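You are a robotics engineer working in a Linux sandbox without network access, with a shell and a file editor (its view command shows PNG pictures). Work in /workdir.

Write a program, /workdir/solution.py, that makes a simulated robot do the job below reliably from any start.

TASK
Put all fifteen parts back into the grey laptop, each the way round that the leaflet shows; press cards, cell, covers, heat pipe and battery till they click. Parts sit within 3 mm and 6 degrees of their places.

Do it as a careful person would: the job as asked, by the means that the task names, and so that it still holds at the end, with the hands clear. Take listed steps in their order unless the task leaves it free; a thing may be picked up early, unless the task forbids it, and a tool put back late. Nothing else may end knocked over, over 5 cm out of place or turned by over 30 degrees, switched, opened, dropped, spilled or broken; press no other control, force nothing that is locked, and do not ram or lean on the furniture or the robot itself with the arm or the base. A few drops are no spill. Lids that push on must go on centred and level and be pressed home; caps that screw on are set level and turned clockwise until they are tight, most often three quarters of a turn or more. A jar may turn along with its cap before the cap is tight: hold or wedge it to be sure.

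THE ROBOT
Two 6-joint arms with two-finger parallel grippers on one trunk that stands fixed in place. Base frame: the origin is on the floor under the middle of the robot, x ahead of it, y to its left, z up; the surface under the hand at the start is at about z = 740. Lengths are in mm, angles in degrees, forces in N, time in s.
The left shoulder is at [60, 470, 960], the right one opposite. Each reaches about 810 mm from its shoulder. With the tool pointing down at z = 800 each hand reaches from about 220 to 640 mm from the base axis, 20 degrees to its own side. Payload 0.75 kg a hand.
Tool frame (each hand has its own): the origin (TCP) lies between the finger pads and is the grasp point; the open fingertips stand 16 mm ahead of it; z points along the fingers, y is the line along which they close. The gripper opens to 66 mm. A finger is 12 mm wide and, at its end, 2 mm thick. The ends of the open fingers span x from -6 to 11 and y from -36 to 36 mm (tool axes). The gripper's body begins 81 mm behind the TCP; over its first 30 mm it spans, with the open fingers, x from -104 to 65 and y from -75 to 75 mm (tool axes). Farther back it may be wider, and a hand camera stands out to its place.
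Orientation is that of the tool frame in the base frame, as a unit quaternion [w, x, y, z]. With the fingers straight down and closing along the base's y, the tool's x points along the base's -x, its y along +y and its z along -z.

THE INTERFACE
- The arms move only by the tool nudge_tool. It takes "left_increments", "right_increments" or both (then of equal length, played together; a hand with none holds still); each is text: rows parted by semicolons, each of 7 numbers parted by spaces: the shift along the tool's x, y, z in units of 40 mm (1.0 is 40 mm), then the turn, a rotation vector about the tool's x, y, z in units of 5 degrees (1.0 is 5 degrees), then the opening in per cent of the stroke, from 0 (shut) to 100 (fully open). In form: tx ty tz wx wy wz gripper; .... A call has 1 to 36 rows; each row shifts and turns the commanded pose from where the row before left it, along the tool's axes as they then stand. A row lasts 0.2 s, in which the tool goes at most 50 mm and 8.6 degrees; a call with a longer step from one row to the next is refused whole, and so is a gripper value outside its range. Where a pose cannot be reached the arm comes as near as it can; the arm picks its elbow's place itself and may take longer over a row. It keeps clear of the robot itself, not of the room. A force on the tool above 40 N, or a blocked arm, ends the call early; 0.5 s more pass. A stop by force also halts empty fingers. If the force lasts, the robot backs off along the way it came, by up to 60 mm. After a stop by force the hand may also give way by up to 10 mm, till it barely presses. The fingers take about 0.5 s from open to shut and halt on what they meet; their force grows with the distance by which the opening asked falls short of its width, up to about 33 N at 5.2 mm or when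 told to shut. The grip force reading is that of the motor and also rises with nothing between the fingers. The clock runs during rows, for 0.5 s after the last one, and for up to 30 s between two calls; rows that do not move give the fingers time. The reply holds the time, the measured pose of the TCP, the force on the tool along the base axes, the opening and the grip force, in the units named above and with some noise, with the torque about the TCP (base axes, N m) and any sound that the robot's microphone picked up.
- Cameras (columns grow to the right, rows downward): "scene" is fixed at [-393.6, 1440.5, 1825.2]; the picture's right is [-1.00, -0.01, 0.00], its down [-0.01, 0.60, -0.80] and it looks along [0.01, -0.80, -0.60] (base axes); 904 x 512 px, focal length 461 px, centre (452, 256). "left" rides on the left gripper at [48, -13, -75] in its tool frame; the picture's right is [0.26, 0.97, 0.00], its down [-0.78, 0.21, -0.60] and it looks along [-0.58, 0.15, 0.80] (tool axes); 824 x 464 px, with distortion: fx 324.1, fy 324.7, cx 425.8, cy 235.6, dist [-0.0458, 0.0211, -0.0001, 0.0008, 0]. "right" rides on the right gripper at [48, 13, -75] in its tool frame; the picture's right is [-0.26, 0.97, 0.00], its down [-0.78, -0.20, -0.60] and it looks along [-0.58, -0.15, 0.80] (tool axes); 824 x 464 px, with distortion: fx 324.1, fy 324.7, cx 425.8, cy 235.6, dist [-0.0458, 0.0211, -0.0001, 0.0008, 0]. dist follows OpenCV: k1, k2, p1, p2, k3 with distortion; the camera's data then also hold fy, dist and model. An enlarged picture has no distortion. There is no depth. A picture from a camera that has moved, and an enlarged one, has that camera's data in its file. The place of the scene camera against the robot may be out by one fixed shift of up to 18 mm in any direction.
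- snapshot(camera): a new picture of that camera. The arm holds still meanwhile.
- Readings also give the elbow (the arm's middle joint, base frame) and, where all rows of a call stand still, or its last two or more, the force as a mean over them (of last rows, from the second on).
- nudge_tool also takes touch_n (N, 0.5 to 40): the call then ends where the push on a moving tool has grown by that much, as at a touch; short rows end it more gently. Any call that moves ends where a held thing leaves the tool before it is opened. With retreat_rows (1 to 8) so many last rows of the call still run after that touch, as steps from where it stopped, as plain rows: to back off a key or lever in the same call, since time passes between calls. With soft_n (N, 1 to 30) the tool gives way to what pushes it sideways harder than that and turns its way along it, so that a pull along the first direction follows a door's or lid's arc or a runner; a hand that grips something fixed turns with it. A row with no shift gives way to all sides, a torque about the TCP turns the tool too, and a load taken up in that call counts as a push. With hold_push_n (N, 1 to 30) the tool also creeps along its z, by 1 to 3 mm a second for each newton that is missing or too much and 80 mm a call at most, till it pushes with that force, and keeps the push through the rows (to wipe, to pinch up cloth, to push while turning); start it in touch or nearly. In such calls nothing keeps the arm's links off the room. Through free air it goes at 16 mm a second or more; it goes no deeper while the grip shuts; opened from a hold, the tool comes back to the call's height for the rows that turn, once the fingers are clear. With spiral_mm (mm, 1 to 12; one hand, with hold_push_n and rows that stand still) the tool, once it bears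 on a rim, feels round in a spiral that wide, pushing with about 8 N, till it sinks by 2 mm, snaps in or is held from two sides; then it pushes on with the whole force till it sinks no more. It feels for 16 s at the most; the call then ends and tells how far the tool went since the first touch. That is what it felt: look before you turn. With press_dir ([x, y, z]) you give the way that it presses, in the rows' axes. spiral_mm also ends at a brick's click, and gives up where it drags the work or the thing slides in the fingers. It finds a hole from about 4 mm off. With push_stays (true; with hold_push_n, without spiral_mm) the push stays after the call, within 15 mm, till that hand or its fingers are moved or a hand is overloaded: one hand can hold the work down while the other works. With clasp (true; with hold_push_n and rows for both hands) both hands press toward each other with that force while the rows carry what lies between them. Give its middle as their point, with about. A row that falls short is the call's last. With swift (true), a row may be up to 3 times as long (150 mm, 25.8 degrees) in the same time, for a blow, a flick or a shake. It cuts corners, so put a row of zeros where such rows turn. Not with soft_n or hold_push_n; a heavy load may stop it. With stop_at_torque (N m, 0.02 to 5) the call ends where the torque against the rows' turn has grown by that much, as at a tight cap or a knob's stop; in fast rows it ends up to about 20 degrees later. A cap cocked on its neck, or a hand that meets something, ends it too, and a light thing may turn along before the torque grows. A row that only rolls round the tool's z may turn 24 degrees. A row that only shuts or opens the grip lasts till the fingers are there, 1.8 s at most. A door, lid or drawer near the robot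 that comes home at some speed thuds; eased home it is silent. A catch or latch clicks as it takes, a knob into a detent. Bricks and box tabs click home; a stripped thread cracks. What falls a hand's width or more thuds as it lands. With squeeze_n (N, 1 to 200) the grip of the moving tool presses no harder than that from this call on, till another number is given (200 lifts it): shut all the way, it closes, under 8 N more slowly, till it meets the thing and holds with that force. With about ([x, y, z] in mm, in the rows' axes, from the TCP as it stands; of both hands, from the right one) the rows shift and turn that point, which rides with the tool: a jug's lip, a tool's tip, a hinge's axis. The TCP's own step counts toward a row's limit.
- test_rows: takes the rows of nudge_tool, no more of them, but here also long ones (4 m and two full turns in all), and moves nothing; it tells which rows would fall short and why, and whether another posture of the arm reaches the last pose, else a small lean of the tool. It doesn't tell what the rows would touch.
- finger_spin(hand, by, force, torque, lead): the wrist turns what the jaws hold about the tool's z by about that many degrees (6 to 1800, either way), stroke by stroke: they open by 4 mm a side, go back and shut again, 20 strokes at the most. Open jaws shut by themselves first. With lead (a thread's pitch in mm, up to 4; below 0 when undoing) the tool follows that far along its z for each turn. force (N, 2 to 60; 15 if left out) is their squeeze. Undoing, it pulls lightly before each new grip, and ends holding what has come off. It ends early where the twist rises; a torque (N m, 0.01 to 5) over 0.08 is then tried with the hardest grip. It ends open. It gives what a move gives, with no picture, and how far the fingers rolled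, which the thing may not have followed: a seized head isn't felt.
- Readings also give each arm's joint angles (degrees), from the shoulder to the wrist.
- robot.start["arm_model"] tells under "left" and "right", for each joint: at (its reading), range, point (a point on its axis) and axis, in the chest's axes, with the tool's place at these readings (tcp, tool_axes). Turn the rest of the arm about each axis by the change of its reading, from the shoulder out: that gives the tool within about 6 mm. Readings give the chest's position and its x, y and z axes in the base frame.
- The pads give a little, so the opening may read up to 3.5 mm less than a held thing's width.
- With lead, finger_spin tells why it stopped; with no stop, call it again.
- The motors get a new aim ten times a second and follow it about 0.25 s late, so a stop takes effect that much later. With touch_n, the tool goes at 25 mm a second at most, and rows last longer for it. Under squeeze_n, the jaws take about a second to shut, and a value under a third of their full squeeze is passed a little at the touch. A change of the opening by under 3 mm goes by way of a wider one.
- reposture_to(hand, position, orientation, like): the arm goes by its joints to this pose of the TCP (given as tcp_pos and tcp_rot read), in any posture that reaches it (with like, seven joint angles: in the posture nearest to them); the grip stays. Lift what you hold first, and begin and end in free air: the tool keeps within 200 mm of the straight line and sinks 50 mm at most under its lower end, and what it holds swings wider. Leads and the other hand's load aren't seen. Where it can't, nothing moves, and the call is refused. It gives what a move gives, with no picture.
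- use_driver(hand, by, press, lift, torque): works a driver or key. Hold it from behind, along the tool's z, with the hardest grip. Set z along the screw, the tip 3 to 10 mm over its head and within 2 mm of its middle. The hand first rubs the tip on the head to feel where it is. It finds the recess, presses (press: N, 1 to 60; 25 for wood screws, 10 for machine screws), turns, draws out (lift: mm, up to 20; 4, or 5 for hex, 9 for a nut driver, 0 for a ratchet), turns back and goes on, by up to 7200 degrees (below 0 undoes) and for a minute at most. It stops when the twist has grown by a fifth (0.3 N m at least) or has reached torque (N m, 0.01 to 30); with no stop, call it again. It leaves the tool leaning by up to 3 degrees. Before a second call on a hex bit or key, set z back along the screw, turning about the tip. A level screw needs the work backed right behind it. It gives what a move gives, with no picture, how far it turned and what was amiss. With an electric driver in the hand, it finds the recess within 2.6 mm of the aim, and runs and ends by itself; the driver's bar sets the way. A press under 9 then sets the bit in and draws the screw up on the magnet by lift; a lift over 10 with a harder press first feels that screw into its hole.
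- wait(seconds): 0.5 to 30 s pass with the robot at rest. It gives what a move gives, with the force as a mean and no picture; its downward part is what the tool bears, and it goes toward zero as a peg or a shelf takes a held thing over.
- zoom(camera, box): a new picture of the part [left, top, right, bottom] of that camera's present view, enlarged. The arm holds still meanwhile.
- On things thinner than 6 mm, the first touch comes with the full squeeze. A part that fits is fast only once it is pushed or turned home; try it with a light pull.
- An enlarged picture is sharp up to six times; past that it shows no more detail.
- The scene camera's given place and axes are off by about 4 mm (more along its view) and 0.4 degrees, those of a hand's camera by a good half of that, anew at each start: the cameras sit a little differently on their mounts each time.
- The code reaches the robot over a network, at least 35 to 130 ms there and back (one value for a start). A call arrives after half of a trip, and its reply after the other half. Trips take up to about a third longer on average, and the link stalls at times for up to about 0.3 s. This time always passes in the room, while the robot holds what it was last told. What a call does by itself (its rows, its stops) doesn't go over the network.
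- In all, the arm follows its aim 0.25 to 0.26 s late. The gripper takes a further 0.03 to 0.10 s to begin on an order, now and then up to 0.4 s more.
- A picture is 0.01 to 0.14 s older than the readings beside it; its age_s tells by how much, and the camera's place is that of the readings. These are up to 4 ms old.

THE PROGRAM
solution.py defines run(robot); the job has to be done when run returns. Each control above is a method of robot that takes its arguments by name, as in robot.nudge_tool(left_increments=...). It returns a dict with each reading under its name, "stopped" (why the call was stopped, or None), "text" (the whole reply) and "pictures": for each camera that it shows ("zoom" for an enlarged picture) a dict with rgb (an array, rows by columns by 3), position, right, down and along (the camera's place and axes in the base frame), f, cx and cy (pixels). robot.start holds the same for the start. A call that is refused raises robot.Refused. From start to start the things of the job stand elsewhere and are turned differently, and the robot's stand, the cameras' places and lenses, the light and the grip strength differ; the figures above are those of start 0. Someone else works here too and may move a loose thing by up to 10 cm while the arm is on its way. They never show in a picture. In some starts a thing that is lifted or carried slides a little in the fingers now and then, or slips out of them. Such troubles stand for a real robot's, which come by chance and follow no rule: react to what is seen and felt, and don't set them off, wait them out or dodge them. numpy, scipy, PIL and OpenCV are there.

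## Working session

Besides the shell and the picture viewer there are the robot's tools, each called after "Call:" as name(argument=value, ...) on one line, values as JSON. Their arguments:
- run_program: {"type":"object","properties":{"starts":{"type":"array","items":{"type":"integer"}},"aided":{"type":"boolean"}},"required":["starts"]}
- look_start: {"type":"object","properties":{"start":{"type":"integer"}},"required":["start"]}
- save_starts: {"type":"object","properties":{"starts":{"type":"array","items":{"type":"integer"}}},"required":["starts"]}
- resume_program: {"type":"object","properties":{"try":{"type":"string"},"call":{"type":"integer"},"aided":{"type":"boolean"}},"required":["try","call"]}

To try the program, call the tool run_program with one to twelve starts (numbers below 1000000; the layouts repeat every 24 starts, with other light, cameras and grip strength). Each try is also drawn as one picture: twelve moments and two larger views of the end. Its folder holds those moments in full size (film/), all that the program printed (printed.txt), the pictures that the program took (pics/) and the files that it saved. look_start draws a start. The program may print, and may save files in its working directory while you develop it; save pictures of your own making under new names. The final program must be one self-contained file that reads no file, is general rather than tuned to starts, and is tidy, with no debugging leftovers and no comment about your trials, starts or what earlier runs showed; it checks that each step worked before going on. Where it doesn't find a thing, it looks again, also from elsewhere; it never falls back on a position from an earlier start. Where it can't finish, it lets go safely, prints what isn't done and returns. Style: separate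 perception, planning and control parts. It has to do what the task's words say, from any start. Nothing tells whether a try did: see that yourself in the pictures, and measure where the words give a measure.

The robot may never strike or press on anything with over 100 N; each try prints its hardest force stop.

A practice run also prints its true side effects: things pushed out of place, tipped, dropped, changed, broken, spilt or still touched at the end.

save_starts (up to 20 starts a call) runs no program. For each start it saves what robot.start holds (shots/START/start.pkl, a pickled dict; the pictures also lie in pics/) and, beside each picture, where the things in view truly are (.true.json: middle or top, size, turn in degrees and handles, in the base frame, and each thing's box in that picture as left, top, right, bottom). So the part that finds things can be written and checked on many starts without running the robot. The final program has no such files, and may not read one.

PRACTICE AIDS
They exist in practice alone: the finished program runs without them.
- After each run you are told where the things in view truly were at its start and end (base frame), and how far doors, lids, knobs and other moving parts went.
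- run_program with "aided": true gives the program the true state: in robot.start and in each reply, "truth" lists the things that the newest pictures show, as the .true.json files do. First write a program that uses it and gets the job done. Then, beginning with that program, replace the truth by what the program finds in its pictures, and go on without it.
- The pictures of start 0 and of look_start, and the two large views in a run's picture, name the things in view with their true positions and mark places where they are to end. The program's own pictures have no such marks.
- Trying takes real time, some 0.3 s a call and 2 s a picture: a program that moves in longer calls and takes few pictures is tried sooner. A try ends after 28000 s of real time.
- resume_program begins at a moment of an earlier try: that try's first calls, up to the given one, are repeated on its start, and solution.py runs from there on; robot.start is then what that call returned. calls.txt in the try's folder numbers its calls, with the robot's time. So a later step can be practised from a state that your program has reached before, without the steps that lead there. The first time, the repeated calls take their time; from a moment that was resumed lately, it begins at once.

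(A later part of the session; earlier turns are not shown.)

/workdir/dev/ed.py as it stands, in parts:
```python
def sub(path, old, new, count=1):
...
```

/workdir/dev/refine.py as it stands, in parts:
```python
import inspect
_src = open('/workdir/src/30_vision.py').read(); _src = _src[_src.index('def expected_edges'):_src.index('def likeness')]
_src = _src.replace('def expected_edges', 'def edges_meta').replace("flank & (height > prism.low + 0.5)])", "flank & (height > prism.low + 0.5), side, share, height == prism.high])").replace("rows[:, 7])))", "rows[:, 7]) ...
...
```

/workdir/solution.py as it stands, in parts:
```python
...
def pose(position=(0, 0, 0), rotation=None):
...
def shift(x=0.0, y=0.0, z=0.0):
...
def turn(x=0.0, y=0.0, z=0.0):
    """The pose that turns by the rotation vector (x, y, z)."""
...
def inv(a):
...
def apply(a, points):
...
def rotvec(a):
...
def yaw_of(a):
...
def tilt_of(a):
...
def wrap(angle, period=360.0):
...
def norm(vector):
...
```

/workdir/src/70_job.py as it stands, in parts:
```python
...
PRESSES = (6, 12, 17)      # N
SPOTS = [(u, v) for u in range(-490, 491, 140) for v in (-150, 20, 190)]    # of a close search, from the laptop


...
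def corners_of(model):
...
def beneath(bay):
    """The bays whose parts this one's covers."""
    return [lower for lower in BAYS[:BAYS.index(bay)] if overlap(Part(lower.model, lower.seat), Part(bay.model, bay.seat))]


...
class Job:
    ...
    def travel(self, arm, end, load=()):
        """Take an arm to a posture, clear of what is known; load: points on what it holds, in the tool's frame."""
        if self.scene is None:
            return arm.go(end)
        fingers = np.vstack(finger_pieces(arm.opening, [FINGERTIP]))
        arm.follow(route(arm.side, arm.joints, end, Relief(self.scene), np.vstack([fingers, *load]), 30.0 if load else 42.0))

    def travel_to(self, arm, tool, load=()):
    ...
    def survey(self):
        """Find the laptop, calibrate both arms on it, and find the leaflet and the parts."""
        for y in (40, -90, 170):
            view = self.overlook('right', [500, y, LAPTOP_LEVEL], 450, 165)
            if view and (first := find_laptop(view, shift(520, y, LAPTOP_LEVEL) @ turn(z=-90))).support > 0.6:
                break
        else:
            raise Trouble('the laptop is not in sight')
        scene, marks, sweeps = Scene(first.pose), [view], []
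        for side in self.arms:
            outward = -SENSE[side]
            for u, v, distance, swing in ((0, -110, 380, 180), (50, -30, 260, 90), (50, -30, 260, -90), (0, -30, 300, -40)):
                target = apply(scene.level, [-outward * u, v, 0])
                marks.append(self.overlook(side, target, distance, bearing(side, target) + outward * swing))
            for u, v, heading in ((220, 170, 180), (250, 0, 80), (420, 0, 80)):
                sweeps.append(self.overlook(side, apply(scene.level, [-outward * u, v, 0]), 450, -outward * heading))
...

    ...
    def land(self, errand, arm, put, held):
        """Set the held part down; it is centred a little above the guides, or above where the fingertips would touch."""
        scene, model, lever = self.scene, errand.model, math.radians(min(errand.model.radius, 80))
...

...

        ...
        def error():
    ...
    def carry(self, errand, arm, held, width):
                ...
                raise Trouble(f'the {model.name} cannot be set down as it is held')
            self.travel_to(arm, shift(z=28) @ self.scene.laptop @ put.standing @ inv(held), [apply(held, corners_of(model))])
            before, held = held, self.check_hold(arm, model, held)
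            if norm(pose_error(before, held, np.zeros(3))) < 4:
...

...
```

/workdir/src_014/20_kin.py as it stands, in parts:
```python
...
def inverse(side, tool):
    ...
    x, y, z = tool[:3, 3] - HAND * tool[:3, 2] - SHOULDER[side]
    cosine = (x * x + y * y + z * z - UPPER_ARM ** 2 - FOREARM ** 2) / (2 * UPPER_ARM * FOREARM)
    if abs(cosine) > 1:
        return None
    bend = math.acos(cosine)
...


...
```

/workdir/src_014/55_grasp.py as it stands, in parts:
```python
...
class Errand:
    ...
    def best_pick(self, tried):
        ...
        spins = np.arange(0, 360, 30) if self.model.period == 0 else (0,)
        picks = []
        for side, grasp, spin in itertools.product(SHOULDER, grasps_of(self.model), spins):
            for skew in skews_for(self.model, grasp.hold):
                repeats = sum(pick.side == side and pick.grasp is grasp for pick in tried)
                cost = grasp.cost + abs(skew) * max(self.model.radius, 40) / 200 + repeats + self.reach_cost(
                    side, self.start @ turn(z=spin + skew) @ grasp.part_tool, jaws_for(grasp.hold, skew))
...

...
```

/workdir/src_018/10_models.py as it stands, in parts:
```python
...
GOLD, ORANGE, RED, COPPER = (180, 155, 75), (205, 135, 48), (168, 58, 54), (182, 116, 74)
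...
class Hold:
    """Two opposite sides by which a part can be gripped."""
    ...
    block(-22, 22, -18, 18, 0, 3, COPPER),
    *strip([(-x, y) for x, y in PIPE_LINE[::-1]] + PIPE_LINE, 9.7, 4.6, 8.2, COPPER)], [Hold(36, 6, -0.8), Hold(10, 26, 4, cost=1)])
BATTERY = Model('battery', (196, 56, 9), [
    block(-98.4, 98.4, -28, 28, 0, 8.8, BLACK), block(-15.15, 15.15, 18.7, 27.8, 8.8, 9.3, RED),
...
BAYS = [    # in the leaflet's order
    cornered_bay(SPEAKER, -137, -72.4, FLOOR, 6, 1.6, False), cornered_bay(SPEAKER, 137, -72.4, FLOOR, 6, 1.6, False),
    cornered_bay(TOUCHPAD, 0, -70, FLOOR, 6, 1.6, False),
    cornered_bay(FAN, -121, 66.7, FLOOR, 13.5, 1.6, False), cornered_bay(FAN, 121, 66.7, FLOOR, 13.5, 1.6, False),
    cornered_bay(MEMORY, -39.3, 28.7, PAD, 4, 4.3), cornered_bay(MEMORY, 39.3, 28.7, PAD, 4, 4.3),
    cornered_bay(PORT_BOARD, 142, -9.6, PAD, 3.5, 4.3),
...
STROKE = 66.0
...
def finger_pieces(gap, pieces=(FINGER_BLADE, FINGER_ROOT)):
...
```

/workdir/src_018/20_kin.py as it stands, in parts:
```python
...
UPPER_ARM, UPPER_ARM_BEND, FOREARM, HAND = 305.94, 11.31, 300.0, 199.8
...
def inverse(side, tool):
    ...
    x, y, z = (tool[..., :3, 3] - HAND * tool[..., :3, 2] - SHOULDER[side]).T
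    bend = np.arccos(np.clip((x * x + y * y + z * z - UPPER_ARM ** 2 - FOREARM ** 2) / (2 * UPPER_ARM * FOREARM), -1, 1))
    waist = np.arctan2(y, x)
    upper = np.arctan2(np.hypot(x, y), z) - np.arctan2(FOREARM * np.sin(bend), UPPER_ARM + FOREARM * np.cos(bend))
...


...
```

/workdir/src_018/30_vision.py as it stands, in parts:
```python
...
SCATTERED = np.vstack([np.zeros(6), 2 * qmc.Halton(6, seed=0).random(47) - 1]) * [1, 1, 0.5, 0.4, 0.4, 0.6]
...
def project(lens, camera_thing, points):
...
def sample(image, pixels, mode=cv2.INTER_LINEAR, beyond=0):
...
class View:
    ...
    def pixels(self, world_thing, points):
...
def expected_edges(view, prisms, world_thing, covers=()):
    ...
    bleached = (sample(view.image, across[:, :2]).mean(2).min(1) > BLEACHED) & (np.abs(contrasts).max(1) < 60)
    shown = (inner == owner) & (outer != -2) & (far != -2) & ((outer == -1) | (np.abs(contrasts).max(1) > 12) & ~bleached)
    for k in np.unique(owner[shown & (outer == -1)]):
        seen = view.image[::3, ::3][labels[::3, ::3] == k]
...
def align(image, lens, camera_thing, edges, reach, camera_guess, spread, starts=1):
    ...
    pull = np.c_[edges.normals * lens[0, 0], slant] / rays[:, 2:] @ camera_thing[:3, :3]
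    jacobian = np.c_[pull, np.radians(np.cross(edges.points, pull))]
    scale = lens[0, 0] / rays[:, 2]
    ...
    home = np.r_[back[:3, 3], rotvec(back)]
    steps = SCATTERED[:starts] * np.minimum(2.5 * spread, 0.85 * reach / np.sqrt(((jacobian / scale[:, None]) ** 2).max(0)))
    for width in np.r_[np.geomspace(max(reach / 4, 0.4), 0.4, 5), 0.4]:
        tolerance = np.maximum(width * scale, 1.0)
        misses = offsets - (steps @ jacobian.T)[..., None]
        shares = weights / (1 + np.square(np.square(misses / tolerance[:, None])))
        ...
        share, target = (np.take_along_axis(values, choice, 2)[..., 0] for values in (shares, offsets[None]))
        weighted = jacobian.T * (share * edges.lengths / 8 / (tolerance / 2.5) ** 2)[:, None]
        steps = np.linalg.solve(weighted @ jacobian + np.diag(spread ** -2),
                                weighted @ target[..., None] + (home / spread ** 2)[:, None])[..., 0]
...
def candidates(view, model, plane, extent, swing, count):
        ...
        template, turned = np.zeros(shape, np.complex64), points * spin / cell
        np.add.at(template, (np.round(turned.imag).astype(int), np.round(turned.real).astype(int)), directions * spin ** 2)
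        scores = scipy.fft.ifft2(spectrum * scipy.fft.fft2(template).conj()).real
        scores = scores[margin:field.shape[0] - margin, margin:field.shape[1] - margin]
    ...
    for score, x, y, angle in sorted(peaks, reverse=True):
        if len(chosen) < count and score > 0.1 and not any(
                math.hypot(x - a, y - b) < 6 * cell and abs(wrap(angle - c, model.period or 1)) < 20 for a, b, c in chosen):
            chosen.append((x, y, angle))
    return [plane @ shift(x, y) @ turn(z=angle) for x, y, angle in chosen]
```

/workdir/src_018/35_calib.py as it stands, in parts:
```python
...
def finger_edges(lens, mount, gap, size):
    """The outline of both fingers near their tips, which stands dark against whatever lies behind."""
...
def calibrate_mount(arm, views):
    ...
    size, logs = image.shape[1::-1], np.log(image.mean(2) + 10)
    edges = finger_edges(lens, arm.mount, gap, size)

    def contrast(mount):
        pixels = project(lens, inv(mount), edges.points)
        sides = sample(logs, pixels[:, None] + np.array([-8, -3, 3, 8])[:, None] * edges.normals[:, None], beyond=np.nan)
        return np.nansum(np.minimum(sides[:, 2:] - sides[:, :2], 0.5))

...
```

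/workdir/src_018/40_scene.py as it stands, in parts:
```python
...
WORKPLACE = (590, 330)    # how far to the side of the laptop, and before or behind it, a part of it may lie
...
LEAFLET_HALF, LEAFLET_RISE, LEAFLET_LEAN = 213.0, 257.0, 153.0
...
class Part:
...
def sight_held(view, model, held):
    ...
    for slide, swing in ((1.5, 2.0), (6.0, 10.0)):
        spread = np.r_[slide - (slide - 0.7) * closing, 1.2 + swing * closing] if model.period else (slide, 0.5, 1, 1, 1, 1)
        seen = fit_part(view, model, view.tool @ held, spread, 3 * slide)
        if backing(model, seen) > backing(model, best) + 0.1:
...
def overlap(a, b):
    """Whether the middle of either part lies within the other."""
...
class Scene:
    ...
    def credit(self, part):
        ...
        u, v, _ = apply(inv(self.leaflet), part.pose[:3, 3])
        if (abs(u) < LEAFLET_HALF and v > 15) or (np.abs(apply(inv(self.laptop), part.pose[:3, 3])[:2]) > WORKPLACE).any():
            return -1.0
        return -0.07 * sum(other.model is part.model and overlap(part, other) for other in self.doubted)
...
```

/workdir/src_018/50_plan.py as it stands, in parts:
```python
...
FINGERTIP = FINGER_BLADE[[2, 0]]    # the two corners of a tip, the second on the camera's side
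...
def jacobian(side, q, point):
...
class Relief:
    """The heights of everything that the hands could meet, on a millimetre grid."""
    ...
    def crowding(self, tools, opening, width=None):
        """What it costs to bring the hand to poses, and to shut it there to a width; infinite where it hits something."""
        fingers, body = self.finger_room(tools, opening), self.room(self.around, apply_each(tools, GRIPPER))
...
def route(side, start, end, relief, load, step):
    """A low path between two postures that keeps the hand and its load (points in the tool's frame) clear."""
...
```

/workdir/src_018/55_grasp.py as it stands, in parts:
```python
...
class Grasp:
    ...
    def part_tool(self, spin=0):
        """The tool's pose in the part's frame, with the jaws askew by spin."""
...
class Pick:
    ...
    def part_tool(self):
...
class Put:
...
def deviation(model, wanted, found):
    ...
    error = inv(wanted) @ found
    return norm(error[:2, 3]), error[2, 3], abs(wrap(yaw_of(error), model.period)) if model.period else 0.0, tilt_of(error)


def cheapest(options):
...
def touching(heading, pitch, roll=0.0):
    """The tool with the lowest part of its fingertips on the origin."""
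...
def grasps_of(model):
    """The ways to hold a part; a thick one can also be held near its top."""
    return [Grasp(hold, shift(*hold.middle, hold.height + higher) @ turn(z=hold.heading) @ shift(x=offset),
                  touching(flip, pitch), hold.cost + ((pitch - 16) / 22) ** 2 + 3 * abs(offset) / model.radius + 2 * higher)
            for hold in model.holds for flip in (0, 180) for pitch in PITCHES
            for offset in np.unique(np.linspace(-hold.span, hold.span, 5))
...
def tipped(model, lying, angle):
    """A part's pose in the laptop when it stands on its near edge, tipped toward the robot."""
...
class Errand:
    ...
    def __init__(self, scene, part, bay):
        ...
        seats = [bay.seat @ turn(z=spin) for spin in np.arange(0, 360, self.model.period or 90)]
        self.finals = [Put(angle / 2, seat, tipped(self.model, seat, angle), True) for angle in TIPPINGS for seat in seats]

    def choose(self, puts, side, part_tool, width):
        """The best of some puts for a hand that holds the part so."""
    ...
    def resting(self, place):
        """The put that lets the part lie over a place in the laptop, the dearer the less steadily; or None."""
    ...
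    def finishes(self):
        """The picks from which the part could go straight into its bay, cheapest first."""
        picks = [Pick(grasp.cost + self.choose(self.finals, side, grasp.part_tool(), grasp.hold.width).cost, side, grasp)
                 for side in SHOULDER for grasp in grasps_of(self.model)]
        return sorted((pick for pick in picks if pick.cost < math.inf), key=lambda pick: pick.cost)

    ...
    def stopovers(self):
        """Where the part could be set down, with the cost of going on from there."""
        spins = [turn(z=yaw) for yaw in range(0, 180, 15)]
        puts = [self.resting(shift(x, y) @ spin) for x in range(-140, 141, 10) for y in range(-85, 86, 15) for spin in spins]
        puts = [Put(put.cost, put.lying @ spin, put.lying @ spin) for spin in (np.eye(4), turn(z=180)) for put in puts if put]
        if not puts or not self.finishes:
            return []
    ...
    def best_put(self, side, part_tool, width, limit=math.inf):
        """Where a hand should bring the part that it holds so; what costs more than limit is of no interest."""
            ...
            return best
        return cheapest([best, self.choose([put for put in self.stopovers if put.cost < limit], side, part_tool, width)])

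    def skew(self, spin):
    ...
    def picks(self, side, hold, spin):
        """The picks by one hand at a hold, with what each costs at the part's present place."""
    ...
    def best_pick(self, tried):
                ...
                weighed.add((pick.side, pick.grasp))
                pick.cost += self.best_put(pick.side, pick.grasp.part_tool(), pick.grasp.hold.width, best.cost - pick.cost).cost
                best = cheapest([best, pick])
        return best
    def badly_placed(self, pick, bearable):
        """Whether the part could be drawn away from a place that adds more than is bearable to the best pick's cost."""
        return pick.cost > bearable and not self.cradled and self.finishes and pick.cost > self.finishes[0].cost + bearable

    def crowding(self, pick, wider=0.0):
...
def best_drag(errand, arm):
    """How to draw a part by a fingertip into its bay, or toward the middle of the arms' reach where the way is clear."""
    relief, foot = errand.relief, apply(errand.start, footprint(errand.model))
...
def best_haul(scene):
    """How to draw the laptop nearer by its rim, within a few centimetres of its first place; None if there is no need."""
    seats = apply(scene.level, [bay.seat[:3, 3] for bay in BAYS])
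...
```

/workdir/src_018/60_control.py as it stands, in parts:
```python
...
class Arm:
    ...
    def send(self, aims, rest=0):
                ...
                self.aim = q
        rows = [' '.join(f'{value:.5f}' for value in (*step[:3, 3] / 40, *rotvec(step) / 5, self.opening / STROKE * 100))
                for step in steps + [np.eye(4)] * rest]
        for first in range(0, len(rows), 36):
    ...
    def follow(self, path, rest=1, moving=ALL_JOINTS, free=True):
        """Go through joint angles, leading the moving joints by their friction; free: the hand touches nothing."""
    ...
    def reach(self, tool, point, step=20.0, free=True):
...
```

```bash
cd /workdir && python - <<'E'
exec(open('/workdir/dev/ed.py').read())
sub('src/10_models.py','9.7, 4.6, 8.2, COPPER)], [Hold(36','9.7, 4.6, 8.2, COPPER)],\n    [Hold(36')
sub('src/20_kin.py','''    bend = np.arccos(np.clip((x * x + y * y + z * z - UPPER_ARM ** 2 - FOREARM ** 2) / (2 * UPPER_ARM * FOREARM), -1, 1))
''','''    cosine = (x * x + y * y + z * z - UPPER_ARM ** 2 - FOREARM ** 2) / (2 * UPPER_ARM * FOREARM)
    bend = np.arccos(np.clip(cosine, -1, 1))
''')
V='src/30_vision.py'
sub(V,'''    shown = (inner == owner) & (outer != -2) & (far != -2) & ((outer == -1) | (np.abs(contrasts).max(1) > 12) & ~bleached)
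''','''    distinct = (outer == -1) | ((np.abs(contrasts).max(1) > 12) & ~bleached)
    shown = (inner == owner) & (outer != -2) & (far != -2) & distinct
''')
sub(V,'''    steps = SCATTERED[:starts] * np.minimum(2.5 * spread, 0.85 * reach / np.sqrt(((jacobian / scale[:, None]) ** 2).max(0)))
''','''    steps = SCATTERED[:starts] * np.minimum(2.5 * spread, 0.85 * reach / np.abs(slopes / scale[:, None]).max(0))
''')
sub(V,'jacobian = np.c_[pull,','slopes = np.c_[pull,')
sub(V,'(steps @ jacobian.T)','(steps @ slopes.T)')
sub(V,'weighted = jacobian.T *','weighted = slopes.T *')
sub(V,'weighted @ jacobian +','weighted @ slopes +')
sub(V,'''        np.add.at(template, (np.round(turned.imag).astype(int), np.round(turned.real).astype(int)), directions * spin ** 2)
''','''        np.add.at(template, tuple(np.round([turned.imag, turned.real]).astype(int)), directions * spin ** 2)
''')
sub(V,'''        if len(chosen) < count and score > 0.1 and not any(
                math.hypot(x - a, y - b) < 6 * cell and abs(wrap(angle - c, model.period or 1)) < 20 for a, b, c in chosen):
''','''        known = any(math.hypot(x - a, y - b) < 6 * cell and abs(wrap(angle - c, model.period or 1)) < 20
                    for a, b, c in chosen)
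        if len(chosen) < count and score > 0.1 and not known:
''')
sub('src/35_calib.py','''    edges = finger_edges(lens, arm.mount, gap, size)

''','''    edges = finger_edges(lens, arm.mount, gap, size)
    crossings = np.array([-8, -3, 3, 8])[:, None] * edges.normals[:, None]

''')
sub('src/35_calib.py','''        pixels = project(lens, inv(mount), edges.points)
        sides = sample(logs, pixels[:, None] + np.array([-8, -3, 3, 8])[:, None] * edges.normals[:, None], beyond=np.nan)
''','''        sides = sample(logs, project(lens, inv(mount), edges.points)[:, None] + crossings, beyond=np.nan)
''')
S='src/40_scene.py'
sub(S,'''        spread = np.r_[slide - (slide - 0.7) * closing, 1.2 + swing * closing] if model.period else (slide, 0.5, 1, 1, 1, 1)
''','''        spread = (np.r_[slide - (slide - 0.7) * closing, 1.2 + swing * closing] if model.period
                  else (slide, 0.5, 1, 1, 1, 1))
''')
sub(S,'''        if (abs(u) < LEAFLET_HALF and v > 15) or (np.abs(apply(inv(self.laptop), part.pose[:3, 3])[:2]) > WORKPLACE).any():
''','''        remote = (np.abs(apply(inv(self.laptop), part.pose[:3, 3])[:2]) > WORKPLACE).any()
        if remote or (abs(u) < LEAFLET_HALF and v > 15):
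''')
sub('src/50_plan.py','"""What it costs to bring the hand to poses, and to shut it there to a width; infinite where it hits something."""','"""What it costs to have the hand at poses and to shut it there to a width; infinite if it hits something."""')
G='src/55_grasp.py'
sub(G,'''    return norm(error[:2, 3]), error[2, 3], abs(wrap(yaw_of(error), model.period)) if model.period else 0.0, tilt_of(error)
''','''    turned = abs(wrap(yaw_of(error), model.period)) if model.period else 0.0
    return norm(error[:2, 3]), error[2, 3], turned, tilt_of(error)
''')
sub(G,'''                  touching(flip, pitch), hold.cost + ((pitch''','''                  touching(flip, pitch),
                  hold.cost + ((pitch''')
sub(G,'''tipped(self.model, seat, angle), True) for angle in TIPPINGS for seat in seats]''','''tipped(self.model, seat, angle), True)
                       for angle in TIPPINGS for seat in seats]''')
sub(G,'''        picks = [Pick(grasp.cost + self.choose(self.finals, side, grasp.part_tool(), grasp.hold.width).cost, side, grasp)
                 for side in SHOULDER for grasp in grasps_of(self.model)]
''','''        picks = []
        for side, grasp in itertools.product(SHOULDER, grasps_of(self.model)):
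            put = self.choose(self.finals, side, grasp.part_tool(), grasp.hold.width)
            picks.append(Pick(grasp.cost + put.cost, side, grasp))
''')
sub(G,'''        spins = [turn(z=yaw) for yaw in range(0, 180, 15)]
        puts = [self.resting(shift(x, y) @ spin) for x in range(-140, 141, 10) for y in range(-85, 86, 15) for spin in spins]
        puts = [Put(put.cost, put.lying @ spin, put.lying @ spin) for spin in (np.eye(4), turn(z=180)) for put in puts if put]
''','''        spins, half_turn = [turn(z=yaw) for yaw in range(0, 180, 15)], turn(z=180)
        places = [shift(x, y) @ spin for x in range(-140, 141, 10) for y in range(-85, 86, 15) for spin in spins]
        puts = list(filter(None, map(self.resting, places)))
        puts += [Put(put.cost, put.lying @ half_turn, put.lying @ half_turn) for put in puts]
''')
sub(G,'''        return cheapest([best, self.choose([put for put in self.stopovers if put.cost < limit], side, part_tool, width)])
''','''        stopovers = [put for put in self.stopovers if put.cost < limit]
        return cheapest([best, self.choose(stopovers, side, part_tool, width)])
''')
sub(G,'''                pick.cost += self.best_put(pick.side, pick.grasp.part_tool(), pick.grasp.hold.width, best.cost - pick.cost).cost
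''','''                put = self.best_put(pick.side, pick.grasp.part_tool(), pick.grasp.hold.width, best.cost - pick.cost)
                pick.cost += put.cost
''')
sub(G,'''        return pick.cost > bearable and not self.cradled and self.finishes and pick.cost > self.finishes[0].cost + bearable
''','''        return (pick.cost > bearable and not self.cradled and bool(self.finishes)
                and pick.cost > self.finishes[0].cost + bearable)
''')
sub(G,'"""How to draw a part by a fingertip into its bay, or toward the middle of the arms\' reach where the way is clear."""','"""How to draw a part by a fingertip into its bay, or by a clear way toward the middle of the arms\' reach."""')
sub(G,'"""How to draw the laptop nearer by its rim, within a few centimetres of its first place; None if there is no need."""','"""How to draw the laptop nearer by its rim, under 4 cm from its first place; None if there is no need."""')
sub('src/60_control.py','''        rows = [' '.join(f'{value:.5f}' for value in (*step[:3, 3] / 40, *rotvec(step) / 5, self.opening / STROKE * 100))
''','''        percent = self.opening / STROKE * 100
        rows = [' '.join(f'{value:.5f}' for value in (*step[:3, 3] / 40, *rotvec(step) / 5, percent))
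''')
J='src/70_job.py'
sub(J,'''    return [lower for lower in BAYS[:BAYS.index(bay)] if overlap(Part(lower.model, lower.seat), Part(bay.model, bay.seat))]
''','''    upper = Part(bay.model, bay.seat)
    return [lower for lower in BAYS[:BAYS.index(bay)] if overlap(Part(lower.model, lower.seat), upper)]
''')
sub(J,'''        fingers = np.vstack(finger_pieces(arm.opening, [FINGERTIP]))
        arm.follow(route(arm.side, arm.joints, end, Relief(self.scene), np.vstack([fingers, *load]), 30.0 if load else 42.0))
''','''        points = np.vstack([*finger_pieces(arm.opening, [FINGERTIP]), *load])
        arm.follow(route(arm.side, arm.joints, end, Relief(self.scene), points, 30.0 if load else 42.0))
''')
sub(J,'''for u, v, distance, swing in ((0, -110, 380, 180), (50, -30, 260, 90), (50, -30, 260, -90), (0, -30, 300, -40)):''','for u, v, distance, swing in MARKS:')
sub(J,'''for u, v, heading in ((220, 170, 180), (250, 0, 80), (420, 0, 80)):''','for u, v, heading in SWEEPS:')
sub(J,'''SPOTS = [(u, v) for u in range(-490, 491, 140) for v in (-150, 20, 190)]    # of a close search, from the laptop
''','''# Where the cameras look, in the laptop's frame: to calibrate (u, v, distance, swing of the hand), to see what lies on
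# an arm's side (u, v, heading), and in a close search (u, v).
MARKS = ((0, -110, 380, 180), (50, -30, 260, 90), (50, -30, 260, -90), (0, -30, 300, -40))
SWEEPS = ((220, 170, 180), (250, 0, 80), (420, 0, 80))
SPOTS = [(u, v) for u in range(-490, 491, 140) for v in (-150, 20, 190)]
''')
sub(J,'"""Set the held part down; it is centred a little above the guides, or above where the fingertips would touch."""','"""Set the held part down, centring it a little above the guides or where the fingertips would touch."""')
sub(J,'''            self.travel_to(arm, shift(z=28) @ self.scene.laptop @ put.standing @ inv(held), [apply(held, corners_of(model))])
''','''            above = shift(z=28) @ self.scene.laptop @ put.standing
            self.travel_to(arm, above @ inv(held), [apply(held, corners_of(model))])
''')
E
dev/mk.sh && python dev/lint.py | grep -v "unused local"; awk 'length>120' solution.py; export OMP_NUM_THREADS=1; cat dev/pl.py | head -30; dev/mk.sh /dev/null; timeout 500 python dev/pl.py 4 | tail -20
```

```text
1926 solution.py
unused {'run', 'BLUE'}
unknown attrs set()
long lines []
"pl.py layouts...: the planner alone, from the true places"
exec(open('/workdir/dev/lib.py').read())
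from multiprocessing import Pool
cv2.setNumThreads(1)
laps=pickle.load(open('/workdir/dev/laps.pkl','rb'))
LEAF={0:(30,178),16:(81,229),4:(-90,232),18:(-35,185),2:(-85,215),13:(25,220),14:(45,175),22:(-10,220),23:(-25,225),3:(20,230),5:(-15,180),6:(40,205),8:(85,190),1:(65,168),11:(70,230),20:(40,180)}
def pitch_of(T): return np.degrees(np.arcsin(T[2,0]))
class A: side='left'; tool=shift(400,300,900)@facing(180,0)
def scene_for(s):
    L=shift(round((laps[s][0,3]-497)/50)*50+497,round((laps[s][1,3]-30)/50)*50+30,LAPTOP_LEVEL)@turn(z=-90)
    sc=Scene(L); sc.leaflet=L@shift(*LEAF.get(s,(0,200)),-11); sc.loose=[Part(m,T) for m,T,t in true_parts(s)]; return sc
def plan(sc, p, b):
    L=sc.level; w=(b.model.name.split()[-1][:4] if 'heat' in b.model.name else b.model.name[:4])+' '
    for leg in range(6):
        E=Errand(sc,p,b); k=E.best_pick([])
        t=best_drag(E,A) if E.badly_placed(k,14+3*leg) else None
        if k.side is None or t:
            if t is None: return w.upper()+'XX'+('' if E.finishes else 'bay')+str(p.pose[:2,3].astype(int))
            w+=f'DRAG{t.side[0]}{p.pose[:2,3].astype(int)}'; p.pose=t.move@p.pose; continue
        put=E.best_put(k.side,k.grasp.part_tool(),k.grasp.hold.width)
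        w+=f'{k.side[0]}{pitch_of(k.grasp.part_tool()):.0f}'+(f'w{k.grasp.hold.width}' if k.grasp.hold is not p.model.holds[0] else '')+(f's{k.spin}' if k.spin and p.model.period else '')+(f'/T{tilt_of(put.standing):.0f}' if tilt_of(put.standing)>1 else '')+(f'({k.cost:.0f})' if k.cost>8 else '')
        p.pose=L@put.lying
        if put.final:
            t=best_touch(Errand(sc,p,b),A) if b.clicks else None
            return w+(f' P{t.cost:.0f}' if t and t.cost>10 else '')
        w+='>%.0f,%.0f,%.0f>'%(*put.lying[:2,3],yaw_of(put.lying))
    return w.upper()+'LOOP'
def work(s):
    sc=scene_for(s); line=[]; t0=time.time(); h=best_haul(sc); head=f'{s} {sc.level[:2,3].astype(int)}'
    if h and not os.environ.get('NOHAUL'): head+=f' haul {h.side[0]} {h.move[:2,3]} at {apply(h.part_tool,TIP).round()} pitch {pitch_of(h.part_tool):.0f} cost {h.cost:.1f}'; sc.laptop=h.move@sc.laptop
2055 solution.py
4 [597  30] haul l [-25.  28.] at [-113. -116.    1.] pitch 14 cost 0.6
   spea l35s-24 | fan l27w54 | fan r27/T25(15) | memo r27(16)>80,-70,0>l32/T5 | memo r27/T30(19) | port r38w44(12)>80,-70,0>r27 | wire l32s12/T10(10) | shie r27(14)>0,-70,180>l32/T5 | pipe l27w10/T25(15) 12s
```

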